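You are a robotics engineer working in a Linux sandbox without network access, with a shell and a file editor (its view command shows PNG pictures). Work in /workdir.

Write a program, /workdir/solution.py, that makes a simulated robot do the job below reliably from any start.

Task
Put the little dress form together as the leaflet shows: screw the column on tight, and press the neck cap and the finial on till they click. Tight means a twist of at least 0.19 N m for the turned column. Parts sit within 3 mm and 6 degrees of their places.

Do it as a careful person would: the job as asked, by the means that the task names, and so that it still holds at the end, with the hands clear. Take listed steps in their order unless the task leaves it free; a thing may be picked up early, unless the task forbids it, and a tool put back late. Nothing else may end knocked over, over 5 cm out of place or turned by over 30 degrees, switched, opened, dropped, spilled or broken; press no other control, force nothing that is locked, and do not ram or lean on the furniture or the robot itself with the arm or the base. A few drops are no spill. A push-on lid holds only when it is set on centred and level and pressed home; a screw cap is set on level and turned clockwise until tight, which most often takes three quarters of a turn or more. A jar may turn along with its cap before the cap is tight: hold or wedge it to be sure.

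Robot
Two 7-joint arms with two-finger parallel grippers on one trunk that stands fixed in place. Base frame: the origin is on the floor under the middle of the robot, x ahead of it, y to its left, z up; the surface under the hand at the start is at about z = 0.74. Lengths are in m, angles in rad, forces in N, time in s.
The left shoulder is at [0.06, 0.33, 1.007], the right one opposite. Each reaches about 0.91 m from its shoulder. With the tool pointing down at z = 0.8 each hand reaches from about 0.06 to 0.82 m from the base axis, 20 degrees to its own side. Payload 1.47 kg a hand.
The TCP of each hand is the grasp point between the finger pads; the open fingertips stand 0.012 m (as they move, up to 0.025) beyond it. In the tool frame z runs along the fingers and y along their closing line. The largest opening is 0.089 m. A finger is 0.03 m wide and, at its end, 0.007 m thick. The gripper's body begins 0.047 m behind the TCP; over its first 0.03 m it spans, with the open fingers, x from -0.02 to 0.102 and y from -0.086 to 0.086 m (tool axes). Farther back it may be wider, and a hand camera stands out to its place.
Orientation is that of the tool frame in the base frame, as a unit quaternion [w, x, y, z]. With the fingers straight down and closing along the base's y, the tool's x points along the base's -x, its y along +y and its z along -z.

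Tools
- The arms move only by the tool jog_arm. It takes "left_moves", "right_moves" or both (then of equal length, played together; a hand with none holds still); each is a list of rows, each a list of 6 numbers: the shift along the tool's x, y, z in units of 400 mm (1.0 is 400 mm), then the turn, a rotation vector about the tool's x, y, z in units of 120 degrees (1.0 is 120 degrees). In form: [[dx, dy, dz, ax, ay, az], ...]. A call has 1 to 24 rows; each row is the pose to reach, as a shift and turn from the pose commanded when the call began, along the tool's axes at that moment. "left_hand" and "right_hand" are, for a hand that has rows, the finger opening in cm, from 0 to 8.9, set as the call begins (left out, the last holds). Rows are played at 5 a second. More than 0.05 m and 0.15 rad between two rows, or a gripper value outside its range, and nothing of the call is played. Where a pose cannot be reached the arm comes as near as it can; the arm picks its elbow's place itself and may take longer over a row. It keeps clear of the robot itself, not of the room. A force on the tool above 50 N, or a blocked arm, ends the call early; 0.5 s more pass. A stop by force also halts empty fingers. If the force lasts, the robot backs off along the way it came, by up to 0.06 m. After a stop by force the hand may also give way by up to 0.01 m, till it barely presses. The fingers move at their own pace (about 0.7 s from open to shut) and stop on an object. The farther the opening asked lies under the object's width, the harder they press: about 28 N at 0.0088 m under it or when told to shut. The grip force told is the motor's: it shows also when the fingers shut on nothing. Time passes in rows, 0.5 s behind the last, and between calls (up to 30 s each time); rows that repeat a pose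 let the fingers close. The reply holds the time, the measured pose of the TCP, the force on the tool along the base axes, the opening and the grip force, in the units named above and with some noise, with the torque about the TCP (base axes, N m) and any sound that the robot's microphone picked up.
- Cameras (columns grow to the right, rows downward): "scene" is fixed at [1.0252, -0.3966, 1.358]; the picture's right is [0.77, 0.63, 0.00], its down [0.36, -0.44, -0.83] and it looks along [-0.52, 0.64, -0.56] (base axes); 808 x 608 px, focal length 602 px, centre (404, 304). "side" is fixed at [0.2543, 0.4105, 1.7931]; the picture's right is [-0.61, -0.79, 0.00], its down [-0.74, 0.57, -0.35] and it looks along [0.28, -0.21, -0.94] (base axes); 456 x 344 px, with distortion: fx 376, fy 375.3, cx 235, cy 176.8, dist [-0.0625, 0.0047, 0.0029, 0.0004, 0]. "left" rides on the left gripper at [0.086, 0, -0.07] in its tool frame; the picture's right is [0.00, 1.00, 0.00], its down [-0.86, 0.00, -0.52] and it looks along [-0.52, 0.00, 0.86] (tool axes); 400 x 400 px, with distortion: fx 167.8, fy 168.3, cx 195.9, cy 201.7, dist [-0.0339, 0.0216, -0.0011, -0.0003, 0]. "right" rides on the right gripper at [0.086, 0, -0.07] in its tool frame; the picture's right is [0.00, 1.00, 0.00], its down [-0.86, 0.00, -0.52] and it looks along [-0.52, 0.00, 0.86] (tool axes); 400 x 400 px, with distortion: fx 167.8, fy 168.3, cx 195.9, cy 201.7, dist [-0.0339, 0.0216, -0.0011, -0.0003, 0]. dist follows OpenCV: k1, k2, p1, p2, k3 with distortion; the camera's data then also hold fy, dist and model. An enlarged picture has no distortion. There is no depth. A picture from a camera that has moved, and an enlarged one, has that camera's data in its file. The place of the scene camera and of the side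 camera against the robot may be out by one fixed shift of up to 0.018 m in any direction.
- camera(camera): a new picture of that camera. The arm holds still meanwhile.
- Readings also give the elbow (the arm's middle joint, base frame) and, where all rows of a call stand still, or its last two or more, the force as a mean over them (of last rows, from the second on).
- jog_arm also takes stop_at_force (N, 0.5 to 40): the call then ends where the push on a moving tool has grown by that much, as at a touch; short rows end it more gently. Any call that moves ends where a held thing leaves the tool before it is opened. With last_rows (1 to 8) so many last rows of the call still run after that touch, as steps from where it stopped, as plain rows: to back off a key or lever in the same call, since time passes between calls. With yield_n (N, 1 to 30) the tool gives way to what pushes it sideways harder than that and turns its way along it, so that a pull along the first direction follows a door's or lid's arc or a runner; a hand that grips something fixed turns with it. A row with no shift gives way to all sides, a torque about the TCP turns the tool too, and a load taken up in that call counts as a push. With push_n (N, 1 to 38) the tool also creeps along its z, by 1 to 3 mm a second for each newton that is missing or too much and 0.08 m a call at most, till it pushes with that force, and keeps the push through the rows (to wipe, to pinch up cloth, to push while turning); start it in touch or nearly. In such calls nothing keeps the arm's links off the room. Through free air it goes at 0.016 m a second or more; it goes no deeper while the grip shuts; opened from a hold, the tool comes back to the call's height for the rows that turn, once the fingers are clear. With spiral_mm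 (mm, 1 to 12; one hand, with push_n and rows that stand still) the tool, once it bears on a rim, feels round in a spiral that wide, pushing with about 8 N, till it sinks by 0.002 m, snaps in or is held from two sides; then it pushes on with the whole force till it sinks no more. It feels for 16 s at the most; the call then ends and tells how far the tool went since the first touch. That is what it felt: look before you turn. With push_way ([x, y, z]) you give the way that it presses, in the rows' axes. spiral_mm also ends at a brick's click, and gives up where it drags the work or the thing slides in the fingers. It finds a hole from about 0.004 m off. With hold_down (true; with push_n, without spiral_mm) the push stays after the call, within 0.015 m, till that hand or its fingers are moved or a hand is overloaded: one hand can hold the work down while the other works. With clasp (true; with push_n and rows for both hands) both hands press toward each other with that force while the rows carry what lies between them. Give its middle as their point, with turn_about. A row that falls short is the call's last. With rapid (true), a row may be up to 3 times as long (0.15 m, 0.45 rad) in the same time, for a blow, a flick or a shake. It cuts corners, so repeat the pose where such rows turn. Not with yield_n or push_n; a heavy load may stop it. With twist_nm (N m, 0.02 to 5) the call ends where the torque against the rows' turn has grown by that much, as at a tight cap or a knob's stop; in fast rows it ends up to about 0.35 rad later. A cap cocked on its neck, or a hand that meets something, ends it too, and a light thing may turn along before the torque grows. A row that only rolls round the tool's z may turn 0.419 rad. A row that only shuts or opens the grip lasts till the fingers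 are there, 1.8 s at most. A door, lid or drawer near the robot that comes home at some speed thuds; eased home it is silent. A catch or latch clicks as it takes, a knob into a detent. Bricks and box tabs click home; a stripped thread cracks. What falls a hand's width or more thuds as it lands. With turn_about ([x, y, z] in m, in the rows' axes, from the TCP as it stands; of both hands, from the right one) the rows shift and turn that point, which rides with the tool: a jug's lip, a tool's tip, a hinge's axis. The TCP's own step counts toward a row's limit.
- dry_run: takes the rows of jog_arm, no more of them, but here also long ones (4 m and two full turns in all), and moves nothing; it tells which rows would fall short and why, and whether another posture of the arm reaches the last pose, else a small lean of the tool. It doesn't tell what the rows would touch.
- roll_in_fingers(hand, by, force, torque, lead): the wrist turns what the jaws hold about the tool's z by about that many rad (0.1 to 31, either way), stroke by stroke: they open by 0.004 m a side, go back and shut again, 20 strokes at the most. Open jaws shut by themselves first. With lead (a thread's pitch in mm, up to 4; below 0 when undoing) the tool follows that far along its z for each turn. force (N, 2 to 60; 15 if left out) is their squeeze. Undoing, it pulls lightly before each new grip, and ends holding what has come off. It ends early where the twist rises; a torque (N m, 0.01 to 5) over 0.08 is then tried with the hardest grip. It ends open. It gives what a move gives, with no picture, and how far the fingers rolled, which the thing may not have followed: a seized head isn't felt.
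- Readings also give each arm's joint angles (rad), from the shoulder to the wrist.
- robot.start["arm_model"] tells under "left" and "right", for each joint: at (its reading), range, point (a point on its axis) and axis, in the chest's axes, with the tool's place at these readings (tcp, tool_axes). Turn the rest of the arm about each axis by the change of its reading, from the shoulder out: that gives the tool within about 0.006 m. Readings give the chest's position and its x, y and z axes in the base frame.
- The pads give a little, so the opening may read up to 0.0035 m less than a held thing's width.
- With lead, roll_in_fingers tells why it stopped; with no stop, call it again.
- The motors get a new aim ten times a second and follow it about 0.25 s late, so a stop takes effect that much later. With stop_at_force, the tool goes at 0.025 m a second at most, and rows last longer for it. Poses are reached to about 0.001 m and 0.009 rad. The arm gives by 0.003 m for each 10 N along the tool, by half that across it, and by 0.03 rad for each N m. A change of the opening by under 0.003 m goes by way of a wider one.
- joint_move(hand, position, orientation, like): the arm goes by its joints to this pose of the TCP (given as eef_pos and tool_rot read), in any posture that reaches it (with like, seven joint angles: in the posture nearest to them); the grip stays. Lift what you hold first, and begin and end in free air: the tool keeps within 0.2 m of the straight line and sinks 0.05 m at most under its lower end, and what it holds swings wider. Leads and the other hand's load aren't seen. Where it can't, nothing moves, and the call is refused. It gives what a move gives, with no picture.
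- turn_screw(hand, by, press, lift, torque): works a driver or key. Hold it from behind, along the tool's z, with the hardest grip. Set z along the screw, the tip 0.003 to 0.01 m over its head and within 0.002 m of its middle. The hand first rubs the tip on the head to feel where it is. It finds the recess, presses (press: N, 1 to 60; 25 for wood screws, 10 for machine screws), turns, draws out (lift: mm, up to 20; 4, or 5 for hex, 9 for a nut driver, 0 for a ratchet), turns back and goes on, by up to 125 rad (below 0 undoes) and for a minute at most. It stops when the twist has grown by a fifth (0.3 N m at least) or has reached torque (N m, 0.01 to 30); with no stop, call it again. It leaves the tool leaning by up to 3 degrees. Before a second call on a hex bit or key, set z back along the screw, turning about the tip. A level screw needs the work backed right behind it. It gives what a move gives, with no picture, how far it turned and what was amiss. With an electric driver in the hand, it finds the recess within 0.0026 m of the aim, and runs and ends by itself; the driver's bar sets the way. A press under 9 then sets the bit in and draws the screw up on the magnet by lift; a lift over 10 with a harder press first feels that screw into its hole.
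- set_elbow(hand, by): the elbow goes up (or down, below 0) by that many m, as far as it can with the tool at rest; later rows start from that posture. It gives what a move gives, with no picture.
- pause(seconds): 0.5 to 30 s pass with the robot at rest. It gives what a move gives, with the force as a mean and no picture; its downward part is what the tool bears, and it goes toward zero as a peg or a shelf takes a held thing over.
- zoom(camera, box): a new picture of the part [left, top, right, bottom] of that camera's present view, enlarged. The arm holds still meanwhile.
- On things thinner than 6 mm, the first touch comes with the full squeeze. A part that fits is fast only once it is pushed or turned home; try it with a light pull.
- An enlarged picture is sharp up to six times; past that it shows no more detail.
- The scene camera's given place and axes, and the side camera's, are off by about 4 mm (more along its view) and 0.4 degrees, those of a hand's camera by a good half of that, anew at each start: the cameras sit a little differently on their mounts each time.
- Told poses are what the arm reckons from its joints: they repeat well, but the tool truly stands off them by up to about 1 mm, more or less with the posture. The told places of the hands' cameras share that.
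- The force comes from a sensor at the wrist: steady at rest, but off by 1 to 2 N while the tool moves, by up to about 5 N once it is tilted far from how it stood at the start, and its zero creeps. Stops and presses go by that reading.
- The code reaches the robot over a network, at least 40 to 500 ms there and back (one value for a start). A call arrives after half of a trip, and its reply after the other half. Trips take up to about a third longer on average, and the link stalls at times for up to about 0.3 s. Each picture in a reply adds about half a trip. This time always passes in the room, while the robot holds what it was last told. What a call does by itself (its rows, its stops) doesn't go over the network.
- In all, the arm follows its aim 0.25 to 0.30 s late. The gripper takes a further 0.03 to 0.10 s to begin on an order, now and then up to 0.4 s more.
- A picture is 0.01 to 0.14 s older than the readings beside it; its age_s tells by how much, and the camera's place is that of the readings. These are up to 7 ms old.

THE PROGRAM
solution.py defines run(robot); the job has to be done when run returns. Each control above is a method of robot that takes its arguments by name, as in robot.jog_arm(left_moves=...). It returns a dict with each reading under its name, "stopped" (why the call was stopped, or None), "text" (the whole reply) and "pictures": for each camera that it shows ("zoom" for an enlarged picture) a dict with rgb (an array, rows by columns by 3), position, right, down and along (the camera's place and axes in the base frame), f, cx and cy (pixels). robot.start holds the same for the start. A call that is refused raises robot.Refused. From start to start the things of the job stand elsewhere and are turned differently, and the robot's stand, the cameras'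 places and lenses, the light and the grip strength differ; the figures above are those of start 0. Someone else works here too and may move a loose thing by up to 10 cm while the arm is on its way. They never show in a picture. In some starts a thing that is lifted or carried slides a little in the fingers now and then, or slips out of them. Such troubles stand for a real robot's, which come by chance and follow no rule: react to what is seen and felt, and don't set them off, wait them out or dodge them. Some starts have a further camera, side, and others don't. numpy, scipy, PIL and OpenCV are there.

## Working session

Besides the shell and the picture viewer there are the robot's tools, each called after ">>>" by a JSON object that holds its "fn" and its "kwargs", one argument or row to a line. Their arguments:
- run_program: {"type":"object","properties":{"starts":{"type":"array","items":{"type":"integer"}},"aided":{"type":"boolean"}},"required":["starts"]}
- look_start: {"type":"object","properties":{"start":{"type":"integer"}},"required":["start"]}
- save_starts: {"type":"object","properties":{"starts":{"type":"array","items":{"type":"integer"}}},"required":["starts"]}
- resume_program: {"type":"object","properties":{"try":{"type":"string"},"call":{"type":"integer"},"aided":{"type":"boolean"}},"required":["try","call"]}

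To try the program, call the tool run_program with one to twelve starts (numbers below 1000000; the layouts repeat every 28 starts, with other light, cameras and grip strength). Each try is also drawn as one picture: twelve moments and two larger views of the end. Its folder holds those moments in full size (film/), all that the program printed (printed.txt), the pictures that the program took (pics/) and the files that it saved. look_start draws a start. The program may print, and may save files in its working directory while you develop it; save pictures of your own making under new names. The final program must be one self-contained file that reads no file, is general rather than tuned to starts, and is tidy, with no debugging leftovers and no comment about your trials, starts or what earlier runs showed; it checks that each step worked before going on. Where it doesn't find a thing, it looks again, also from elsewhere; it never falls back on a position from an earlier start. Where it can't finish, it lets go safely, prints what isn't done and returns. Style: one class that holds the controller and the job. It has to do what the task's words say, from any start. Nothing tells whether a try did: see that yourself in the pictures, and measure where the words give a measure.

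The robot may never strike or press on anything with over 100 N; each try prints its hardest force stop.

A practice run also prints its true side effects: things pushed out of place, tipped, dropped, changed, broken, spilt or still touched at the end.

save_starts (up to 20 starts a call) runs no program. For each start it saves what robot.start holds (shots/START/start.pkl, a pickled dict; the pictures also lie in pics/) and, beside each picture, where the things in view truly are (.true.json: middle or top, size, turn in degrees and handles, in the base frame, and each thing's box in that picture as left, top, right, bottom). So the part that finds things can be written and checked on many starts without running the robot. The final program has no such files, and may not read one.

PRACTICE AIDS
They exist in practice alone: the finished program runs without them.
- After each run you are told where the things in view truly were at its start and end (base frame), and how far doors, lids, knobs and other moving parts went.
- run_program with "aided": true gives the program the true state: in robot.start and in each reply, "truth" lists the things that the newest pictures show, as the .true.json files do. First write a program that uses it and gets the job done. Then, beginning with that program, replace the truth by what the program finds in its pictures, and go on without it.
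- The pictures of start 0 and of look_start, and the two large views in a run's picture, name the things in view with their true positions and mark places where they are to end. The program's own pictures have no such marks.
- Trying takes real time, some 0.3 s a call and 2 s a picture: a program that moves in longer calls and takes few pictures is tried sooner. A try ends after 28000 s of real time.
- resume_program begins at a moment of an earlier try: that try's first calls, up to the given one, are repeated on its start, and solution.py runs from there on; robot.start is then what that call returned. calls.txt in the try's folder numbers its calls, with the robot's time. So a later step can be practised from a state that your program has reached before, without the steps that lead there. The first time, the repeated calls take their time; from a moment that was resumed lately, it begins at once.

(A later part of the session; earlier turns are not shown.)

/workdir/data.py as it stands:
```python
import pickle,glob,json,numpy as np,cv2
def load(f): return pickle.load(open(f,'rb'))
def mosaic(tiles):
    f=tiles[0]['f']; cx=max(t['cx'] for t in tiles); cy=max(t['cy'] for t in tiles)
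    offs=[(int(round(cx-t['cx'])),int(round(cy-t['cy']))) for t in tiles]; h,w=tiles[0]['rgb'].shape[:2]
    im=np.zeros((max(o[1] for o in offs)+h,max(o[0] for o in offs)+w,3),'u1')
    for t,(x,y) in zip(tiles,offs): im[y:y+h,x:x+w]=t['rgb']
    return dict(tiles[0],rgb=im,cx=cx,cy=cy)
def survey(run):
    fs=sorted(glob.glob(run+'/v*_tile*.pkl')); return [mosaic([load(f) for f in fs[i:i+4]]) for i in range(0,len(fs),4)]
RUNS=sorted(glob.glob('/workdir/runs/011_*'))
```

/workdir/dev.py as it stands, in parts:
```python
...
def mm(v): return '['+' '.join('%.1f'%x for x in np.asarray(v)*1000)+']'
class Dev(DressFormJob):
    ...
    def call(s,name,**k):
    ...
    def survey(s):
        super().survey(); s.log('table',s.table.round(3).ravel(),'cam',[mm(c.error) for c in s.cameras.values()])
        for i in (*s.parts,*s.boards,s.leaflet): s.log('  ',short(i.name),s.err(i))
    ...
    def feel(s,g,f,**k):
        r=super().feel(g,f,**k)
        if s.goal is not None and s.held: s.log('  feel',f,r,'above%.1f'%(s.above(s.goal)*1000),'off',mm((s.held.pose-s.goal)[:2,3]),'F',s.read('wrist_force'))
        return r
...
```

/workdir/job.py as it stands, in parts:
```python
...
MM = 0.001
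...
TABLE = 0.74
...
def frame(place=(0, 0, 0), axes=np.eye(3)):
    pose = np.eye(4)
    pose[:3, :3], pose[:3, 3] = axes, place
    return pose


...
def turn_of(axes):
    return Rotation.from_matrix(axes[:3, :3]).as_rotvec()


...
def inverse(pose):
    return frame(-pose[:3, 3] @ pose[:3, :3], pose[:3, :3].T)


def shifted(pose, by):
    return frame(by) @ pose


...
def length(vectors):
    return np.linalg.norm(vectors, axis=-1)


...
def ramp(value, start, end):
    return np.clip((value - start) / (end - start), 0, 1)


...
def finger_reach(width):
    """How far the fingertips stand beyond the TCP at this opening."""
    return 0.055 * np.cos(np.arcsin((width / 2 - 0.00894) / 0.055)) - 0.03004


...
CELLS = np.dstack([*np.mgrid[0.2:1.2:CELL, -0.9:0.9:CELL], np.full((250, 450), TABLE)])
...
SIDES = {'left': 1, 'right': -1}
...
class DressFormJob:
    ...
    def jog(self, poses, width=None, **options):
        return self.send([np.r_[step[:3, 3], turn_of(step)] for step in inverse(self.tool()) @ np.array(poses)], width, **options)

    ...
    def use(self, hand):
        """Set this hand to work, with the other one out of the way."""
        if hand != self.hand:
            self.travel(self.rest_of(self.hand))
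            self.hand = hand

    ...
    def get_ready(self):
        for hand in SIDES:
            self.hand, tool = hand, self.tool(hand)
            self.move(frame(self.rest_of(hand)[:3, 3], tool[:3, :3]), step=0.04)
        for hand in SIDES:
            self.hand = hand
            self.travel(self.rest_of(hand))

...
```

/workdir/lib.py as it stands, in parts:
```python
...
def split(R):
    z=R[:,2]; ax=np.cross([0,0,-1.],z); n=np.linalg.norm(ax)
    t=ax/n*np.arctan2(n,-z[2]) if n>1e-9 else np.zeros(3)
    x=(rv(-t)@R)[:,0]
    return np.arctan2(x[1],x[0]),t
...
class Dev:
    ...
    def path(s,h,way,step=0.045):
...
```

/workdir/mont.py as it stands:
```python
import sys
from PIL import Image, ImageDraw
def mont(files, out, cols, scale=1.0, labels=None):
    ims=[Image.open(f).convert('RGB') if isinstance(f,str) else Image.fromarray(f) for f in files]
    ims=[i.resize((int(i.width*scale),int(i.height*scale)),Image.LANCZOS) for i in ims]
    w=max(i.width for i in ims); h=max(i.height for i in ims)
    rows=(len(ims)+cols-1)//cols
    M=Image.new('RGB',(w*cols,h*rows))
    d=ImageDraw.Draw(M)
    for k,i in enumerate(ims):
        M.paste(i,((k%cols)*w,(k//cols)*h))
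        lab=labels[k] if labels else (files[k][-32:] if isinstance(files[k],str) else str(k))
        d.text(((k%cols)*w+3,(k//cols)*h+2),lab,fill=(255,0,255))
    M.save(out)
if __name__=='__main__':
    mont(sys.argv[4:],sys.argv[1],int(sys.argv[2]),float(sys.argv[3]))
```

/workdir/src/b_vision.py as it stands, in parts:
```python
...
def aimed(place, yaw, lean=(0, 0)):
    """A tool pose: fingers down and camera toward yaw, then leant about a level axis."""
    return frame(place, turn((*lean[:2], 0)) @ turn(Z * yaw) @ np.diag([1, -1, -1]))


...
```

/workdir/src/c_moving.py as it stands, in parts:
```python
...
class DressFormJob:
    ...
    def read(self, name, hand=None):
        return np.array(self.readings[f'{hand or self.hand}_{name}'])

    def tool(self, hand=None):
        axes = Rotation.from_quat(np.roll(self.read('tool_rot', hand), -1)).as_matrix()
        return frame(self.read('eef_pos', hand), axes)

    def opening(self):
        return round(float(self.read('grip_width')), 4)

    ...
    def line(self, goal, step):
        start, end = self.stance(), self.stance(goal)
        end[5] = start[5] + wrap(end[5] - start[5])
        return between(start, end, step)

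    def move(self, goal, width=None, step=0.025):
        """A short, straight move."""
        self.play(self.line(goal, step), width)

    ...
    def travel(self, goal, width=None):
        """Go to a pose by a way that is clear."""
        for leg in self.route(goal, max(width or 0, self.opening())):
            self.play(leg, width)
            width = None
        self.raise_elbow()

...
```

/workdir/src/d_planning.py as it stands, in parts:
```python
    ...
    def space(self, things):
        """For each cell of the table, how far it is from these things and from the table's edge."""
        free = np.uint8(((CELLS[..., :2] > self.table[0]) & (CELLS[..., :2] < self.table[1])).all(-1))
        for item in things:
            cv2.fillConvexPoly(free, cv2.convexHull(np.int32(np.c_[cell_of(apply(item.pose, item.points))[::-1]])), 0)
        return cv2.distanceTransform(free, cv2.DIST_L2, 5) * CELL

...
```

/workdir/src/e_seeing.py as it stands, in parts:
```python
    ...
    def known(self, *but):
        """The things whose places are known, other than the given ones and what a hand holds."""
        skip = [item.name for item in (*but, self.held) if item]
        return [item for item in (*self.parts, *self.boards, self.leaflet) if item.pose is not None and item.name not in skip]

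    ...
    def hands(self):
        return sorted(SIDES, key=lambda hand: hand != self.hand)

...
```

View /workdir/start0/pics/000_scene.png

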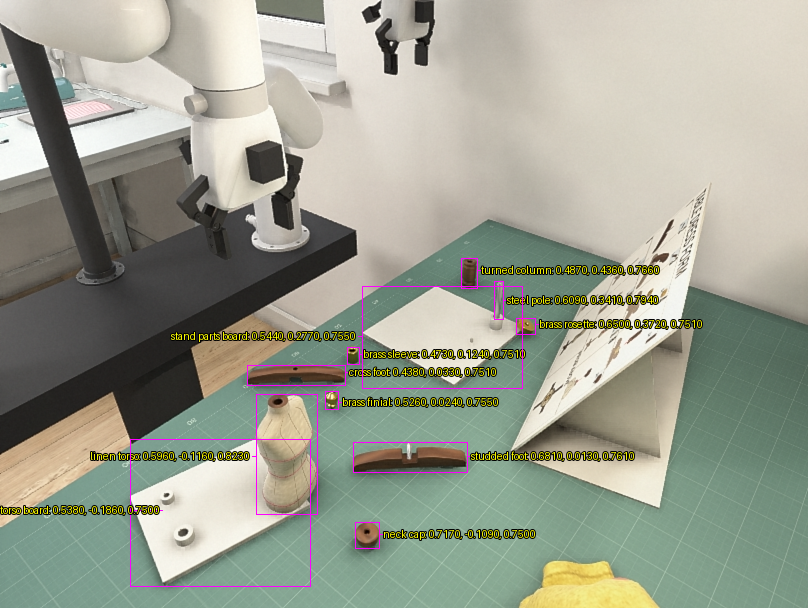

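```bash
cd /workdir && ls runs | tail -30 && ls runs/013_start11 | head -100 | tr '\n' ' ' && grep -v "roll\|  ! " runs/013_start11/log.txt | cut -c1-150 | head -150
```

```text
006_start11
006_start3
007_start11
008_start11
009_start11
010_start0
010_start13
011_start0
011_start10
011_start2
011_start29
011_start34
011_start35
011_start37
011_start4
011_start40
011_start41
011_start5
011_start8
012_start11
012_start3
012_start30
012_start32
012_start38
012_start57
012_start59
012_start67
013_start11
013_start3
014_start3
calls.txt film film.png log.txt pics printed.txt s011_calibrate.pkl s017_overview.pkl s024_overview.pkl s031_calibrate.pkl s037_overview.pkl s044_overview.pkl s047_approach.pkl s050_approach.pkl s060_pick_up.pkl s064_set_down.pkl s071_check_seated.pkl s075_approach.pkl s078_approach.pkl s088_pick_up.pkl s091_find_stand.pkl s094_line_up.pkl s096_line_up.pkl s103_check_seated.pkl s107_approach.pkl s109_approach.pkl s119_pick_up.pkl s122_find_stand.pkl s125_line_up.pkl s132_check_seated.pkl s135_approach.pkl s138_approach.pkl s148_pick_up.pkl s151_find_stand.pkl s155_line_up.pkl s195_check_seated.pkl s198_approach.pkl s201_approach.pkl s211_pick_up.pkl s214_find_stand.pkl s218_line_up.pkl s230_check_seated.pkl s234_approach.pkl s237_approach.pkl s247_pick_up.pkl s255_approach.pkl s258_search.pkl s264_overview.pkl s271_overview.pkl s280_overview.pkl s287_overview.pkl s296_approach.pkl s299_approach.pkl s309_pick_up.pkl s315_approach.pkl s318_approach.pkl s324_approach.pkl s328_approach.pkl s338_pick_up.pkl s341_find_stand.pkl s344_line_up.pkl s352_check_seated.pkl s357_approach.pkl s360_approach.pkl s370_pick_up.pkl s373_find_stand.pkl s377_line_up.pkl s384_check_seated.pkl s387_approach.pkl s390_approach.pkl s400_pick_up.pkl s403_find_stand.pkl s406_line_up.pkl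 s415_check_seated.pkl s419_approach.pkl s422_approach.pkl s432_pick_up.pkl s435_find_stand.pkl s438_line_up.pkl s444_check_seated.pkl solution.py start.pkl 7 t20   elbow [-0.0709 -0.301   1.273 ]
20 t38   elbow [-0.0801 -0.425   1.252 ]
27 t46   elbow [-0.066  -0.389   1.2697]
40 t61   elbow [-0.104  0.4    1.246]
44 t61 table [ 0.36  -0.696  1.18   0.652] cam ['[-2.0 1.9 -6.4]', '[1.7 1.3 -1.5]']
44 t61    stufoo e[1.7 -0.1 -0.7] t0.2/0 y-0.4
44 t61    crofoo e[1.7 -0.3 0.6] t0.0/0 y-0.1
44 t61    braros e[2.1 0.8 0.5] t0.0/0
44 t61    turcol e[2.5 0.9 0.4] t0.1/0
44 t61    stepol e[3.2 0.3 0.7] t0.0/0
44 t61    brasle e[9.7 1.4 -8.0] t0.0/0
44 t61    lintor e[-1.7 -1.3 0.4] t0.2/0 y-1.6
44 t61    neccap e[-0.5 -1.5 0.4] t0.0/0
44 t61    brafin e[-1.2 -0.7 0.2] t0.0/0
44 t61    stapar e[2.4 0.9 0.6] t0.0/0 y0.1
44 t61    torboa e[-0.9 -0.9 -1.2] t0.0/0 y-0.1
44 t61    leaflet ~e[4.0 18.0 -0.5] t0.0/0 y0.0
44 t61 site [0.456 0.028] 45 []
47 t92   recognise stufoo e[2.0 0.3 0.3] t0.2/0 y-0.6 ['0.93/0', '0.92/0']
50 t98   confirm True e[2.2 0.1 1.5] t0.3/0 y-0.5 sc0.85
60 t111   hold w18.1 f28 d [0.5 -1.7 -0.2] r0.3 e[2.0 0.4 2.4] t0.5/0 y0.4 sc0.76
64 t118   hold w18.1 f28 d [0.0 2.0 0.8] r0.6 e[1.8 -0.3 1.6] t0.3/1 y-0.6 sc0.84
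71 t128   seated stufoo e[1.5 -0.5 -0.3] t0.3/0 y0.0 z [0.74, 0.781]
75 t134   recognise crofoo e[1.1 -0.5 1.4] t0.1/0 y-0.1 ['0.92/0', '0.84/0']
78 t140   confirm True e[1.1 -0.4 2.2] t0.2/0 y-0.1 sc0.94
88 t153   hold w18.1 f28 d [-0.6 0.7 -0.2] r0.2 e[1.2 -0.3 2.4] t0.4/0 y0.2 sc0.87
91 t158   foot True d [0.4 0.8 0.5] e[1.9 0.3 0.2] t0.3/0 y0.1 sc0.82
94 t162   hold w18.1 f28 d [-0.5 -1.8 2.1] r2.1 e[1.8 0.7 2.1] t2.1/2 y0.2 sc0.80
94 t162   foot True d [0.2 0.3 1.6] e[2.1 0.6 1.8] t0.3/0 y0.2 sc0.71
96 t164   hold w18.1 f28 d [-0.0 -0.3 0.1] r0.1 e[1.1 0.6 2.4] t0.2/1 y0.1 sc0.81
96 t164   foot True d [0.0 -0.1 0.5] e[2.1 0.5 2.3] t0.2/0 y0.2 sc0.64
100 t172   feel 4 True above-0.3 off [-0.7 -0.0] F [-0.1  0.2  1.3]
103 t175   guide stufoo True d [-0.1 0.1 -0.3] e[2.0 0.6 2.0] t0.2/0 y0.2 sc0.61
103 t175   seated crofoo e[1.4 0.5 2.7] t0.1/0 y0.0 z [0.74, 0.763]
107 t192   recognise braros e[1.5 -0.5 1.5] t0.0/0 ['1.12/0', '1.12/0', '1.00/8']
109 t206   confirm True e[1.6 -0.2 2.5] t0.0/0 sc0.86
119 t218   hold w31.4 f28 d [0.2 -0.1 0.1] r0.0 e[1.7 0.4 2.0] t0.1/0 sc0.91
122 t223   foot True d [0.1 -0.0 0.2] e[2.1 0.6 2.2] t0.2/0 y0.1 sc0.87
125 t226   hold w31.4 f28 d [-0.5 -1.4 -0.4] r0.2 e[1.4 0.6 2.4] t0.3/0 sc0.86
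125 t226   foot True d [-0.1 -0.0 0.1] e[2.0 0.6 2.3] t0.2/0 y0.2 sc0.75
129 t234   feel 4 True above0.1 off [0.7 0.2] F [ 0.2 -0.2  0.2]
132 t237   guide stufoo True d [0.4 0.1 -0.4] e[1.4 0.6 1.9] t0.2/0 y0.3 sc0.84
132 t237   seated braros e[1.7 0.9 2.7] t0.0/0 z [0.763, 0.772]
135 t243   recognise turcol e[1.6 -0.0 1.2] t0.1/0 ['1.20/0', '1.17/0']
138 t247   confirm True e[1.8 0.2 2.2] t0.2/0 sc0.66
148 t261   hold w26.6 f28 d [-0.1 -0.3 1.0] r0.1 e[1.5 -0.0 2.2] t0.8/0 sc0.59
151 t266   foot True d [0.1 -0.3 0.2] e[1.5 0.3 2.1] t0.2/0 y0.2 sc0.91
155 t270   hold w26.6 f28 d [-0.6 -0.2 0.0] r0.1 e[2.0 0.2 3.3] t0.5/0 sc0.64
155 t270   foot True d [-0.1 0.1 0.4] e[1.4 0.4 2.5] t0.2/0 y0.2 sc0.75
159 t277   feel 4 True above3.3 off [0.0 0.3] F [-0.4 -0.1 -0.1]
195 t358   guide stufoo False d [0.0 0.0 0.0] e[-2.6 2.4 2.5] t0.2/0 y0.2 sc0.08
195 t358   seated turcol e[0.2 3.3 2.8] t0.3/0 z [0.772, 0.824]
198 t365   recognise stepol e[3.2 -1.5 -0.0] t2.3/0 ['1.17/2', '1.16/3', '1.14/2', '1.12/0']
201 t371   confirm True e[2.4 -0.4 1.0] t2.3/0 sc0.78
211 t384   hold w10.0 f28 d [0.2 0.1 -0.9] r0.1 e[2.1 0.1 1.6] t2.1/1 sc0.69
214 t390   foot True d [4.2 -2.1 -0.1] e[1.7 0.3 2.4] t0.2/0 y-0.6 sc0.90
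214 t390   guide turcol True d [-3.4 -1.0 -0.2] e[1.0 0.1 2.5] t0.3/0 sc0.67
218 t394   hold w10.0 f28 d [-0.0 -0.4 -0.2] r0.0 e[2.2 -0.3 2.5] t0.1/2 sc0.64
218 t394   guide turcol True d [0.1 0.1 -0.5] e[1.2 0.3 2.0] t0.3/0 sc0.58
222 t401   feel 4 True above23.2 off [-0.2 0.5] F [-0.4 -0.6  0.7]
227 t409   feel 4 True above-0.3 off [1.7 -1.3] F [-0.3 -0.1  0.7]
230 t412   guide turcol True d [0.6 -0.0 0.7] e[1.8 0.2 2.7] t0.3/0 sc0.68
230 t412   seated stepol e[2.7 -0.8 2.7] t0.1/0 z [0.8, 0.892]
234 t422   recognise brasle e[1.1 -0.2 0.4] t0.0/0 ['1.03/0', '1.03/3']
237 t426   confirm True e[1.3 0.0 2.0] t0.1/0 sc0.78
247 t439   hold w17.8 f29 d [-0.2 -0.2 -0.6] r0.1 e[1.5 -0.5 2.5] t0.1/0 sc0.84
249 t445 Setback: the brass sleeve slipped out of the fingers.
249 t445 SETBACK the brass sleeve slipped out of the fingers ['travel', 'play', 'jog', 'send']
255 t455   recognise brasle e[-142.2 -79.0 177.7] t0.2/90 []
255 t455 search brass sleeve
267 t471   elbow [-0.1     0.4021  1.2479]
274 t478   elbow [-0.063   0.4099  1.2659]
283 t491   elbow [-0.0999 -0.404   1.2471]
287 t491   found e[2.1 -0.4 -0.4] t84.8/90
287 t491 Setback: the brass sleeve was not where it had been seen.
287 t491 SETBACK the brass sleeve was not where it had been seen ['assemble', 'carry', 'approach']
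293 t523   elbow [-0.062  -0.4141  1.2649]
296 t528   recognise brasle e[1.2 -0.7 0.1] t84.8/90 ['0.99/85', '0.91/90']
299 t545   confirm True e[1.2 -0.6 1.4] t84.8/90 sc0.61
309 t559   hold w18.1 f28 d [-0.5 -1.3 -0.3] r4.9 e[2.2 -0.1 2.4] t89.6/90 sc0.72
309 t559 Setback: the brass sleeve cannot be put there as it is held.
309 t559 SETBACK the brass sleeve cannot be put there as it is held ['carry', 'fit_on', 'line_up', 'goal_for']
315 t599   recognise brasle e[-1.9 3.4 1.9] t0.0/90 ['0.41/0', '0.36/92']
318 t605 Setback: the brass sleeve is no longer where it was.
318 t605 SETBACK the brass sleeve is no longer where it was ['assemble', 'carry', 'approach', 'confirm']
324 t614   recognise brasle e[1.6 -0.2 0.3] t90.0/90 ['0.90/90']
327 t636   elbow [0.2089 0.303  1.2629]
328 t636   confirm True e[1.6 0.1 -0.5] t90.0/90 sc0.81
338 t649   hold w17.8 f28 d [1.3 -0.9 -0.7] r0.9 e[1.1 0.9 0.4] t90.8/90 sc0.65
341 t656   foot True d [0.3 0.0 0.0] e[2.0 0.3 2.4] t0.2/0 y-0.7 sc0.94
341 t656   guide stepol True d [-0.5 0.9 -0.0] e[2.5 0.1 2.6] t0.1/0 sc0.84
344 t660   hold w17.8 f28 d [-1.4 -0.9 -2.0] r0.7 e[2.2 -0.5 2.3] t0.5/1 sc0.67
344 t660   guide stepol True d [0.1 -0.1 -0.7] e[2.7 0.1 2.0] t0.1/0 sc0.80
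349 t673   feel 4 True above-0.7 off [0.3 -0.3] F [-0.9 -0.4  1.2]
352 t676   guide stepol True d [0.4 -0.3 -0.1] e[2.0 -1.2 1.9] t0.1/0 sc0.77
352 t676   seated brasle e[2.3 -1.2 1.9] t0.0/0 z [0.824, 0.846]
357 t690   recognise lintor e[-1.7 -0.4 0.2] t0.4/0 y-0.6 ['0.60/0', '0.59/0', '0.56/0']
360 t696   confirm True e[-1.7 -0.5 0.1] t0.4/0 y-0.6 sc0.49
370 t710   hold w23.3 f28 d [0.4 0.8 0.8] r0.9 e[-1.1 0.3 0.2] t1.0/1 y-0.5 sc0.41
373 t717   foot True d [-2.1 0.9 -0.5] e[-0.1 -0.8 2.0] t0.2/0 y-0.7 sc0.90
373 t717   guide stepol True d [-0.5 -0.3 -0.1] e[-0.5 -0.6 1.3] t0.1/0 sc0.85
377 t724   hold w23.3 f28 d [0.5 -0.5 1.2] r0.5 e[-0.6 -0.9 -1.3] t0.4/0 y-0.9 sc0.48
377 t724   guide stepol True d [-0.0 0.0 -0.1] e[-0.5 -0.6 1.2] t0.1/0 sc0.00
381 t734   feel 4 False above-2.2 off [0.1 -0.1] F [-0.6 -1.   2.4]
384 t737   guide stepol False d [0.0 0.0 0.0] e[-0.5 -0.6 1.2] t0.1/0 sc0.00
384 t737   seated lintor e[0.0 -0.1 1.2] t0.3/0 y-0.6 z [0.846, 0.996]
387 t743   recognise neccap e[-0.9 -0.5 0.4] t0.0/0 ['1.21/0', '1.21/0']
390 t748   confirm True e[-0.9 -0.4 0.5] t0.0/0 sc0.80
400 t761   hold w27.8 f28 d [0.1 -0.4 -0.7] r0.0 e[-0.9 0.2 -0.5] t0.2/1 sc0.77
403 t767   foot False d [0.0 0.0 0.0] e[-0.1 -0.8 2.0] t0.2/0 y-0.7 sc0.00
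403 t767   guide lintor True d [-0.7 -0.3 -1.3] e[-0.6 -0.4 -0.1] t0.3/0 y-0.4 sc0.63
406 t771   hold w27.8 f28 d [-0.0 0.2 -0.1] r0.0 e[-1.2 0.4 -0.4] t0.4/1 sc0.67
406 t771   guide lintor True d [-0.1 0.0 -0.2] e[-0.7 -0.4 -0.3] t0.2/0 y-0.3 sc0.55
410 t778   feel 4 True above1.6 off [0.2 0.6] F [-0.1 -0.5  0.8]
411 t781   feel 18 False above0.2 off [0.7 1.6] F [-0.6 -0.9 11. ]
415 t786   guide lintor True d [-0.2 -0.1 -0.1] e[-0.9 -0.5 -0.3] t0.3/0 y-0.2 sc0.49
415 t786   seated neccap e[-1.3 -0.9 0.2] t0.0/0 z [0.986, 1.007]
419 t794   recognise brafin e[-1.3 -0.2 0.1] t0.0/0 ['1.09/0', '1.09/0']
422 t799   confirm True e[-1.3 -0.2 0.0] t0.0/0 sc0.91
432 t812   hold w17.8 f28 d [0.1 0.1 -0.5] r0.0 e[-1.9 0.6 -0.5] t0.1/0 sc0.91
435 t818   foot False d [0.0 0.0 0.0] e[-0.1 -0.8 2.0] t0.2/0 y-0.7 sc0.00
435 t818   guide neccap True d [1.0 0.3 0.2] e[-0.3 -0.6 0.4] t0.0/0 sc0.90
438 t822   hold w17.8 f27 d [0.1 -0.1 0.9] r0.0 e[-0.5 -0.0 -0.4] t0.1/0 sc0.78
438 t822   guide neccap True d [-0.2 0.1 0.9] e[-0.4 -0.5 1.2] t0.0/0 sc0.76
440 t826   feel 4 True above-1.3 off [0.2 0.1] F [ 0.2 -0.7  0.2]
444 t830   guide neccap True d [0.3 0.2 -0.1] e[-0.2 -0.3 1.2] t0.0/0 sc0.87
444 t830   seated brafin e[-0.2 -0.2 0.9] t0.0/0 z [0.999, 1.03]
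447 t837   elbow [-0.0701 -0.3551  1.2729]
447 t837 The dress form is together.
447 t837 END placed 9 cpu213 pics 76
```

```bash
cd /workdir && export OMP_NUM_THREADS=1 OPENBLAS_NUM_THREADS=1 && cat > t13.py <<'E'
import sys,glob,pickle
from dev import *
r=sys.argv[1]
st=pickle.load(open(r+'/start.pkl','rb'))
j=DressFormJob(Record(start=st))
for h in SIDES: print(h,mm(j.cameras[h].mount[:3,3]),np.degrees(turn_of(j.cameras[h].mount)).round(2))
for f in sorted(glob.glob(r+'/s[0-9]*.pkl'))[:40]:
    d=pickle.load(open(f,'rb')); j.readings.update(d['readings']); h=d['hand']; p=d['pic']; t=j.tool(h)
    pose=frame(p['position']-t[:3,:3]@d['cams'][h][0],np.c_[p['right'],p['down'],p['along']])
    m=inverse(t)@pose
    print(f.split('/')[-1],h,mm(m[:3,3]),np.degrees(turn_of(m@inverse(j.cameras[h].mount))).round(2),p.get('age_s'))
print({k:v for k,v in p.items() if k!='rgb'})
E
python t13.py runs/013_start11
```

```text
left [84.0 0.1 -70.7] [-24.38 -24.45  87.59]
right [86.2 0.5 -71.3] [-24.34 -24.42  87.6 ]
s011_calibrate.pkl right [84.2 -1.7 -69.9] [-0.04  0.03 -0.01] 0.099
s017_overview.pkl right [85.4 -0.4 -72.0] [-0.1  -0.01  0.06] 0.109
s024_overview.pkl right [85.7 -0.5 -71.8] [-0.08 -0.01 -0.05] 0.083
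s031_calibrate.pkl left [88.9 -1.7 -62.3] [-0.14 -0.05  0.02] 0.101
s037_overview.pkl left [87.9 -0.3 -69.8] [-0.02 -0.07 -0.02] 0.103
s044_overview.pkl left [87.4 0.5 -69.6] [-0.   -0.04 -0.02] 0.085
s047_approach.pkl left [86.1 -1.0 -70.6] [0.04 0.12 0.06] 0.09
s050_approach.pkl left [86.4 -1.9 -71.0] [-0.03  0.03 -0.03] 0.093
s060_pick_up.pkl left [86.6 -1.7 -70.8] [0.03 0.1  0.05] 0.084
s064_set_down.pkl left [86.6 0.7 -69.9] [ 0.04 -0.03  0.02] 0.103
s071_check_seated.pkl left [86.7 1.2 -70.3] [ 0.05  0.05 -0.04] 0.104
s075_approach.pkl left [87.3 0.7 -70.7] [-0.01 -0.05  0.02] 0.105
s078_approach.pkl left [87.5 1.0 -70.5] [-0.01 -0.06  0.02] 0.113
s088_pick_up.pkl left [87.6 1.0 -71.1] [-0.02  0.05  0.06] 0.091
s091_find_stand.pkl left [87.4 -1.5 -70.7] [-0.13  0.03 -0.11] 0.097
s094_line_up.pkl left [87.1 -1.2 -70.6] [-0.13  0.01  0.07] 0.103
s096_line_up.pkl left [87.1 -1.3 -70.5] [-0.03  0.02 -0.01] 0.111
s103_check_seated.pkl left [87.6 -1.4 -70.2] [-0.14 -0.07  0.01] 0.108
s107_approach.pkl left [86.6 -0.3 -70.7] [-0.09  0.1   0.01] 0.095
s109_approach.pkl left [87.1 -0.6 -71.0] [0.01 0.18 0.02] 0.085
s119_pick_up.pkl left [87.8 0.1 -70.4] [-0.03 -0.06  0.07] 0.107
s122_find_stand.pkl left [86.9 -1.8 -70.8] [-0.09  0.1  -0.08] 0.102
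s125_line_up.pkl left [87.0 -1.5 -71.1] [-0.12  0.1  -0.  ] 0.094
s132_check_seated.pkl left [87.4 -1.1 -70.8] [-0.05 -0.07 -0.01] 0.107
s135_approach.pkl left [87.0 0.5 -71.2] [0.07 0.03 0.13] 0.108
s138_approach.pkl left [86.9 -0.0 -70.0] [-0.03  0.03  0.08] 0.096
s148_pick_up.pkl left [87.4 -0.2 -70.0] [ 0.01 -0.12 -0.03] 0.106
s151_find_stand.pkl left [87.8 -1.1 -70.8] [-0.12 -0.   -0.02] 0.087
s155_line_up.pkl left [86.4 -0.3 -69.6] [-0.08 -0.11  0.03] 0.102
s195_check_seated.pkl left [87.1 -1.2 -70.9] [-0.11 -0.    0.14] 0.104
s198_approach.pkl left [87.8 -0.1 -69.9] [ 0.03 -0.09  0.14] 0.107
s201_approach.pkl left [87.4 -0.0 -70.9] [-0.02  0.07  0.07] 0.092
s211_pick_up.pkl left [87.7 0.3 -70.3] [-0.01 -0.05  0.09] 0.09
s214_find_stand.pkl left [87.9 -0.7 -70.6] [-0.09  0.02 -0.02] 0.112
s218_line_up.pkl left [86.7 -0.3 -70.1] [-0.09 -0.01  0.02] 0.097
s230_check_seated.pkl left [87.5 -0.4 -70.7] [-0.06  0.04  0.02] 0.089
s234_approach.pkl left [87.1 0.0 -70.4] [-0.11  0.08  0.06] 0.099
s237_approach.pkl left [88.0 -0.4 -71.2] [-0.05  0.    0.01] 0.114
s247_pick_up.pkl left [87.6 -0.2 -71.0] [-0.08  0.03  0.03] 0.095
s255_approach.pkl left [88.1 -1.0 -71.2] [-0.08 -0.   -0.02] 0.114
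{'position': array([0.44649757, 0.09720368, 1.08225022]), 'right': array([-0.5146, -0.8575,  0.0039]), 'down': array([-0.734 ,  0.4428,  0.5149]), 'along': array([-0.4433,  0.262 , -0.8572]), 'f': 488.1, 'cx': 199.4, 'cy': 505.7, 'age_s': 0.114}
```

```bash
cd /workdir && cat > solution.py <<'E'
import sys; sys.path.insert(0,'/workdir')
from dev import *
def run(robot):
    d=Dev(robot); h=d.hand='left'
    def rel(p): return inverse(d.tool(h))@frame(p['position'],np.c_[p['right'],p['down'],p['along']])
    def show(tag,p): m=rel(p); print(tag,mm(m[:3,3]),np.degrees(turn_of(m@inverse(d.cameras[h].mount))).round(2))
    show('start',robot.start['pictures'][h])
    z=lambda: d.call('zoom',camera=h,box=[100,100,200,200])['pictures']['zoom']
    show('zoom',z())
    r=d.call('pause',seconds=0.5); show('zoom after pause',z())
    d.get_ready(); d.hand=h
    for rep in (0,1,2,3):
        goal=shifted(d.tool(),np.array([0.1,-0.1,-0.05])*(-1)**rep)
        d.jog(d.line(goal,0.04)+[goal]*rep); t=d.tool()
        print('rep',rep,'miss',mm((t-goal)[:3,3]),'t',d.readings['t'])
        show(' z1',z()); show(' z2',z())
        d.call('pause',seconds=0.5); print('  moved since',mm((d.tool()-t)[:3,3]),'miss',mm((d.tool()-goal)[:3,3]),'t',d.readings['t']); show(' z3',z())
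    r=d.call('camera',camera=h); print(list(r.keys()))
E
```

```text
(no output)
```

>>> {"fn": "run_program", "kwargs": {
  "starts": [11],
  "aided": true
}}

```text
start 11: the program ran to its end; ended at 45 s after 31 calls; force stops 0; side effects: none; picture: runs/015_start11/film.png
truly, at the start (base frame, m): studded foot middle [0.465, -0.085, 0.761], turned 100.0 degrees; cross foot middle [0.595, 0.044, 0.751], turned 25.0 degrees; brass rosette middle [0.432, 0.303, 0.744], turned 43.0 degrees; steel pole middle [0.658, 0.29, 0.794], turned -97.0 degrees; brass sleeve middle [0.685, 0.217, 0.759], turned -136.0 degrees; linen torso middle [0.681, -0.378, 0.815], turned -54.0 degrees; turned column middle [0.591, 0.251, 0.774], turned -42.0 degrees; neck cap middle [0.646, -0.049, 0.75], turned 51.0 degrees; brass finial middle [0.472, -0.366, 0.755], turned -134.0 degrees; torso board middle [0.57, -0.255, 0.75], turned -90.0 degrees; stand parts board middle [0.589, 0.231, 0.755], turned -97.0 degrees
truly, at the end (base frame, m): studded foot middle [0.465, -0.085, 0.761], turned 100.0 degrees; cross foot middle [0.595, 0.044, 0.751], turned 25.0 degrees; brass rosette middle [0.432, 0.303, 0.744], turned 43.0 degrees; steel pole middle [0.658, 0.29, 0.794], turned -97.0 degrees; brass sleeve middle [0.685, 0.217, 0.759], turned -136.0 degrees; linen torso middle [0.681, -0.378, 0.815], turned -54.0 degrees; turned column middle [0.591, 0.251, 0.774], turned -42.0 degrees; neck cap middle [0.646, -0.049, 0.75], turned 51.0 degrees; brass finial middle [0.472, -0.366, 0.755], turned -134.0 degrees; torso board middle [0.57, -0.255, 0.75], turned -90.0 degrees; stand parts board middle [0.589, 0.231, 0.755], turned -97.0 degrees
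start [84.0 0.1 -70.7] [-0.  0.  0.]
zoom [84.0 0.2 -70.7] [-0.02 -0.    0.01]
zoom after pause [84.0 0.2 -70.7] [-0. -0.  0.]
rep 0 miss [-0.2 -0.2 0.1] t 24.8
 z1 [87.2 -0.0 -70.9] [-0.16  0.18  0.01]
 z2 [87.1 -0.0 -70.8] [-0.17  0.18  0.02]
  moved since [-0.2 -0.1 -0.1] miss [-0.4 -0.3 0.0] t 27.6
 z3 [87.5 0.0 -70.8] [-0.05  0.07  0.02]
rep 1 miss [-0.2 0.7 -0.5] t 30.3
 z1 [88.0 0.6 -70.5] [ 0.06 -0.05  0.03]
 z2 [88.1 0.6 -70.5] [ 0.05 -0.06  0.03]
  moved since [0.3 -0.4 -0.1] miss [0.1 0.3 -0.6] t 32.9
 z3 [87.6 0.1 -70.8] [-0.06  0.06  0.03]
rep 2 miss [-0.1 -0.1 0.5] t 35.7
 z1 [87.1 0.3 -70.7] [-0.05  0.04  0.01]
 z2 [87.1 0.3 -70.8] [-0.05  0.05  0.01]
  moved since [-0.1 0.0 0.0] miss [-0.2 -0.1 0.5] t 38.3
 z3 [87.2 0.3 -70.8] [-0.05  0.04  0.01]
rep 3 miss [0.0 0.3 0.0] t 41.4
 z1 [87.3 0.3 -70.7] [-0.05  0.06  0.03]
 z2 [87.3 0.3 -70.6] [-0.05  0.04  0.03]
  moved since [0.0 -0.1 0.0] miss [0.0 0.2 0.0] t 43.9
 z3 [87.3 0.2 -70.6] [-0.05  0.05  0.03]
['stopped', 'text', 'taken', 'truth', 'pictures']
```

```bash
cd /workdir && export OMP_NUM_THREADS=1 OPENBLAS_NUM_THREADS=1 && cat > t13.py <<'E'
import sys,glob,pickle
from dev import *
for r in sys.argv[1:]:
  st=pickle.load(open(r+'/start.pkl','rb'))
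  j=DressFormJob(Record(start=st))
  rows={h:[(j.tool(h),np.array(st['pictures'][h]['position']))] for h in SIDES}
  for f in sorted(glob.glob(r+'/s[0-9]*.pkl')):
    if 'calib' in f: continue
    d=pickle.load(open(f,'rb')); j.readings.update(d['readings']); h=d['hand']; p=d['pic']; t=j.tool(h)
    rows[h].append((t,p['position']-t[:3,:3]@d['cams'][h][0]))
  for h,rs in rows.items():
    A=np.vstack([np.c_[t[:3,:3],np.eye(3)] for t,p in rs]); b=np.concatenate([p-t[:3,3] for t,p in rs])
    x=np.linalg.lstsq(A,b,rcond=None)[0]; res=(b-A@x).reshape(-1,3)
    x0=np.linalg.lstsq(A[:,:3],b,rcond=None)[0]; res0=(b-A[:,:3]@x0).reshape(-1,3)
    print(r,h,len(rs),'m',mm(x[:3]),'delta',mm(x[3:]),'res',mm(res.std(0)),'start res',mm(res[0]),'| no delta',mm(res0.std(0)),'cam err',mm(d['cams'][h][0]))
E
python t13.py runs/013_start11 runs/013_start3
```

```text
runs/013_start11 left 51 m [85.8 -0.1 -70.1] delta [1.7 -0.2 0.5] res [0.4 0.3 0.4] start res [0.2 0.4 0.1] | no delta [0.6 0.7 0.5] cam err [-2.0 1.9 -6.4]
runs/013_start11 right 23 m [85.6 0.1 -70.0] delta [-0.6 0.6 1.4] res [0.3 0.2 0.5] start res [0.0 -0.2 -0.1] | no delta [0.4 0.4 0.5] cam err [1.7 1.3 -1.5]
runs/013_start3 left 33 m [85.6 -0.0 -70.4] delta [1.5 -0.6 0.4] res [0.3 0.3 0.4] start res [-0.3 -0.3 -0.0] | no delta [0.5 0.7 0.4] cam err [1.3 -1.4 -1.3]
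runs/013_start3 right 15 m [85.6 0.0 -69.9] delta [-0.6 0.5 1.1] res [0.2 0.2 0.5] start res [-0.0 0.0 0.3] | no delta [0.3 0.3 0.5] cam err [-2.6 0.5 4.4]
```

```bash
cd /workdir && cat > solution.py <<'E'
import sys; sys.path.insert(0,'/workdir')
from dev import *
def run(robot):
    d=Dev(robot); d.get_ready(); d.survey()
    for h in d.hands():
        d.use(h); space=d.space(d.known())
        out=[]
        for tx,ty in ((0.45,0.05),(0.68,0.1),(0.5,0.4)):
            cost=length(CELLS-(tx,ty*SIDES[h],TABLE))+5*ramp(space,0.07,0.04)
            spot=CELLS[np.unravel_index(cost.argmin(),cost.shape)]
            for yaw in (0,1.5):
              try:
                t=aimed(spot+Z*(finger_reach(0.02)+0.008),yaw)
                d.travel(t,0.02); d.call('pause',seconds=0.5); f0=d.read('wrist_force')[2]
                d.feel(shifted(t,-Z*0.014),2,step=0.7*MM); d.call('pause',seconds=0.5)
                z1=d.tool()[2,3]-finger_reach(d.opening())-TABLE; f1=d.read('wrist_force')[2]-f0
                d.jog([shifted(d.tool(),-Z*0.002)]*4); d.call('pause',seconds=0.5)
                z2=d.tool()[2,3]-finger_reach(d.opening())-TABLE; f2=d.read('wrist_force')[2]-f0
                out.append('(%.2f %.2f) z%.1f f%.1f z%.1f f%.1f'%(*spot[:2],z1*1000,f1,z2*1000,f2))
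                d.move(t)
              except Setback as e: out.append(str(e))
        print(h,mm(d.cameras[h].error),' | '.join(out))
E
```

```text
(no output)
```

>>> {"fn": "run_program", "kwargs": {
  "starts": [11,30,5],
  "aided": true
}}

```text
start 11: the program ran to its end; ended at 285 s after 148 calls; force stops 0; side effects: none; picture: runs/016_start11/film.png
truly, at the start (base frame, m): studded foot middle [0.465, -0.085, 0.761], turned 100.0 degrees; cross foot middle [0.595, 0.044, 0.751], turned 25.0 degrees; brass rosette middle [0.432, 0.303, 0.744], turned 43.0 degrees; steel pole middle [0.658, 0.29, 0.794], turned -97.0 degrees; brass sleeve middle [0.685, 0.217, 0.759], turned -136.0 degrees; linen torso middle [0.681, -0.378, 0.815], turned -54.0 degrees; turned column middle [0.591, 0.251, 0.774], turned -42.0 degrees; neck cap middle [0.646, -0.049, 0.75], turned 51.0 degrees; brass finial middle [0.472, -0.366, 0.755], turned -134.0 degrees; torso board middle [0.57, -0.255, 0.75], turned -90.0 degrees; stand parts board middle [0.589, 0.231, 0.755], turned -97.0 degrees
truly, at the end (base frame, m): studded foot middle [0.465, -0.085, 0.761], turned 100.0 degrees; cross foot middle [0.595, 0.044, 0.751], turned 25.0 degrees; brass rosette middle [0.432, 0.303, 0.744], turned 43.0 degrees; steel pole middle [0.658, 0.29, 0.794], turned -97.0 degrees; brass sleeve middle [0.685, 0.217, 0.759], turned -136.0 degrees; linen torso middle [0.681, -0.378, 0.815], turned -54.0 degrees; turned column middle [0.591, 0.251, 0.774], turned -42.0 degrees; neck cap middle [0.646, -0.049, 0.75], turned 51.0 degrees; brass finial middle [0.472, -0.366, 0.755], turned -134.0 degrees; torso board middle [0.57, -0.255, 0.75], turned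 -90.0 degrees; stand parts board middle [0.589, 0.231, 0.755], turned -97.0 degrees
left [-2.3 2.1 -6.0] (0.44 0.06) z0.8 f0.0 z0.7 f4.2 | (0.44 0.06) z0.6 f0.1 z0.5 f4.1 | (0.74 0.08) z0.5 f0.0 z0.5 f2.6 | (0.74 0.08) z0.8 f0.4 z0.8 f2.9 | (0.49 0.41) z0.6 f-0.2 z0.5 f4.2 | (0.49 0.41) z0.6 f0.5 z0.6 f4.8
right [2.1 1.4 -1.6] (0.55 -0.06) z0.3 f0.3 z0.3 f3.5 | (0.55 -0.06) z0.2 f0.6 z0.2 f4.1 | (0.70 -0.12) z0.3 f-0.1 z0.2 f3.1 | (0.70 -0.12) z0.1 f0.3 z0.1 f3.1 | (0.52 -0.43) z0.1 f0.1 z-0.0 f4.0 | (0.52 -0.43) z0.3 f0.2 z0.2 f4.1

start 30: the program ran to its end; ended at 220 s after 140 calls; force stops 0; side effects: none; picture: runs/016_start30/film.png
truly, at the start (base frame, m): studded foot middle [0.48, -0.235, 0.761], turned -100.0 degrees; cross foot middle [0.507, 0.195, 0.759], turned -110.0 degrees; brass rosette middle [0.609, -0.09, 0.744], turned -138.0 degrees; steel pole middle [0.671, 0.163, 0.794], turned -121.0 degrees; brass sleeve middle [0.751, -0.022, 0.751], turned -35.0 degrees; linen torso middle [0.742, -0.186, 0.815], turned -106.0 degrees; turned column middle [0.497, -0.087, 0.766], turned -85.0 degrees; neck cap middle [0.576, -0.277, 0.758], turned 98.0 degrees; brass finial middle [0.749, -0.372, 0.755], turned 136.0 degrees; stand parts board middle [0.585, 0.137, 0.755], turned -121.0 degrees; torso board middle [0.605, -0.338, 0.75], turned -92.0 degrees
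truly, at the end (base frame, m): studded foot middle [0.48, -0.235, 0.761], turned -100.0 degrees; cross foot middle [0.507, 0.195, 0.759], turned -110.0 degrees; brass rosette middle [0.609, -0.09, 0.744], turned -138.0 degrees; steel pole middle [0.671, 0.163, 0.794], turned -121.0 degrees; brass sleeve middle [0.751, -0.022, 0.751], turned -35.0 degrees; linen torso middle [0.742, -0.186, 0.815], turned -106.0 degrees; turned column middle [0.497, -0.087, 0.766], turned -85.0 degrees; neck cap middle [0.576, -0.277, 0.758], turned 98.0 degrees; brass finial middle [0.749, -0.372, 0.755], turned 136.0 degrees; torso board middle [0.605, -0.338, 0.75], turned -92.0 degrees
left [-0.4 -2.0 1.2] (0.48 -0.00) z0.7 f0.2 z0.6 f3.3 | (0.48 -0.00) z0.8 f0.2 z0.8 f4.3 | the left hand did not get there: out of reach | the left hand did not get there: out of reach | (0.50 0.40) z0.5 f0.3 z0.5 f4.3 | (0.50 0.40) z0.8 f0.5 z0.6 f4.2
right [-3.3 0.5 3.5] (0.48 -0.00) z0.8 f0.5 z0.7 f4.1 | (0.48 -0.00) z0.7 f0.5 z0.6 f3.8 | (0.70 -0.08) z0.7 f0.5 z0.6 f3.2 | (0.70 -0.08) z0.7 f0.5 z0.6 f3.3 | (0.48 -0.48) z0.5 f0.1 z0.5 f4.1 | (0.48 -0.48) z0.6 f0.2 z0.6 f4.5

start 5: the program ran to its end; ended at 234 s after 150 calls; force stops 0; side effects: none; picture: runs/016_start5/film.png
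truly, at the start (base frame, m): studded foot middle [0.801, 0.021, 0.761], turned -176.0 degrees; cross foot middle [0.568, 0.271, 0.759], turned -41.0 degrees; brass rosette middle [0.501, 0.063, 0.744], turned 75.0 degrees; steel pole middle [0.684, 0.35, 0.794], turned -90.0 degrees; brass sleeve middle [0.685, 0.437, 0.751], turned 72.0 degrees; linen torso middle [0.625, 0.067, 0.815], turned 44.0 degrees; turned column middle [0.466, 0.313, 0.766], turned 106.0 degrees; neck cap middle [0.749, -0.184, 0.75], turned -88.0 degrees; brass finial middle [0.529, -0.102, 0.755], turned 172.0 degrees; torso board middle [0.592, -0.188, 0.75], turned -84.0 degrees; stand parts board middle [0.622, 0.284, 0.755], turned -90.0 degrees
truly, at the end (base frame, m): studded foot middle [0.801, 0.021, 0.761], turned -176.0 degrees; cross foot middle [0.568, 0.271, 0.759], turned -41.0 degrees; brass rosette middle [0.501, 0.063, 0.744], turned 75.0 degrees; steel pole middle [0.684, 0.35, 0.794], turned -90.0 degrees; brass sleeve middle [0.685, 0.437, 0.751], turned 72.0 degrees; linen torso middle [0.625, 0.067, 0.815], turned 44.0 degrees; turned column middle [0.466, 0.313, 0.766], turned 106.0 degrees; neck cap middle [0.749, -0.184, 0.75], turned -88.0 degrees; brass finial middle [0.529, -0.102, 0.755], turned 172.0 degrees; torso board middle [0.592, -0.188, 0.75], turned -84.0 degrees; stand parts board middle [0.622, 0.284, 0.755], turned -90.0 degrees
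left [0.3 0.7 2.6] (0.48 -0.02) z0.1 f0.1 z0.1 f3.6 | (0.48 -0.02) z0.3 f-0.1 z0.3 f3.6 | (0.73 0.10) z0.2 f0.6 z0.1 f3.1 | (0.73 0.10) z0.4 f0.0 z0.3 f2.5 | (0.49 0.45) z0.2 f0.0 z0.2 f4.3 | (0.49 0.45) z0.2 f0.2 z0.2 f4.4
right [1.2 1.3 -1.4] (0.48 -0.04) z0.8 f0.3 z0.7 f3.8 | (0.48 -0.04) z0.6 f-0.1 z0.6 f4.0 | (0.72 -0.10) z0.6 f0.1 z0.6 f2.7 | (0.72 -0.10) z0.8 f0.2 z0.8 f2.9 | (0.50 -0.40) z1.0 f0.3 z0.9 f4.4 | (0.50 -0.40) z0.6 f-0.2 z0.5 f4.0
```

```bash
cd /workdir && export OMP_NUM_THREADS=1 OPENBLAS_NUM_THREADS=1 && ls runs/016_start11/*.pkl && for r in 11 30 5; do grep -A10 "table" runs/016_start$r/log.txt | cut -c1-100 | head -1; done; cat dv.py | head -40
```

```text
runs/016_start11/s011_calibrate.pkl
runs/016_start11/s017_overview.pkl
runs/016_start11/s024_overview.pkl
runs/016_start11/s031_calibrate.pkl
runs/016_start11/s037_overview.pkl
runs/016_start11/s044_overview.pkl
runs/016_start11/start.pkl
44 t59 table [ 0.36  -0.696  1.176  0.652] cam ['[-2.3 2.1 -6.0]', '[2.1 1.4 -1.6]']
45 t46 table [ 0.412 -0.804  1.196  0.552] cam ['[-0.4 -2.0 1.2]', '[-3.3 0.5 3.5]']
45 t42 table [ 0.412 -0.648  1.196  0.7  ] cam ['[0.3 0.7 2.6]', '[1.2 1.3 -1.4]']
import sys,glob; sys.path.insert(0,'/workdir')
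from data import *
from mont import mont
for f in sorted(glob.glob('/workdir/src/[ab]_*.py')): exec(compile(open(f).read(),f,'exec'))
def tpose(t,th):
    R=turn(Z*np.radians(t['yaw']))
    if 'torso' in t['name'] and 'board' not in t['name']:
        return frame(np.array(t['centre'])-R@th.centre,R)
    c=np.array(t['centre']); return frame([c[0],c[1],t['foot_top_z'][0]],R)
def hull_mask(pic,th,pose,erode=0):
    A=np.c_[pic['right'],pic['down'],pic['along']]; m=np.zeros(pic['rgb'].shape[:2],'u1')
    for p in th.pieces:
        c=(apply(pose,p.points)-pic['position'])@A
        if c[:,2].min()<0.02: continue
        px=c[:,:2]/c[:,2:]*pic['f']+[pic['cx'],pic['cy']]
        cv2.fillConvexPoly(m,cv2.convexHull(np.round(px*16).astype('i4')),1,shift=4)
    if erode>0: m=cv2.erode(m,np.ones((2*erode+1,)*2,'u1'))
    if erode<0: m=cv2.dilate(m,np.ones((-2*erode+1,)*2,'u1'))
    return m>0
def overlay(view,items,others=(),scale=2,crop=None):
    im=cv2.resize(view.rgb,None,fx=scale,fy=scale,interpolation=cv2.INTER_CUBIC).copy(); allp=[]
    for it in items:
        e=edges_of(it,view,others)
        if e is None: continue
        px=project(view,e.spots); allp.append(px)
        pl,w,pixel=find_edges(view,e,0.001); s=(w*np.exp(-0.5*(pl/(1.5*np.hypot(0.00025,0.6*pixel)))**2)).max(1)
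        for p,k,q in zip(px,e.stuff,s):
            cv2.circle(im,tuple(np.round(((p+0.5)*scale-0.5)*16).astype(int)),12,(0,0,255) if q>0.3 else (255,0,0),-1,cv2.LINE_AA,4)
    if crop and allp:
        a=np.vstack(allp); c=(a.min(0)+a.max(0))/2*scale; r=(np.ptp(a,axis=0).max()/2*1.15+5)*scale
        M=np.array([[crop/2/r,0,crop/2-c[0]*crop/2/r],[0,crop/2/r,crop/2-c[1]*crop/2/r]]); im=cv2.warpAffine(im,M,(crop,crop),flags=cv2.INTER_LINEAR)
    elif crop: im=cv2.resize(im,(crop,crop))
    return im
def tag(th): return th.name.split()[0][:3]+th.name.split()[1][:3]
def tool(st,h):
    q=st[h+'_tool_rot']; return frame(st[h+'_eef_pos'],Rotation.from_quat([q[1],q[2],q[3],q[0]]).as_matrix())
_m={}
def matof(r,h):
    if (r,h) not in _m:
        f=r+'/start.pkl'
```

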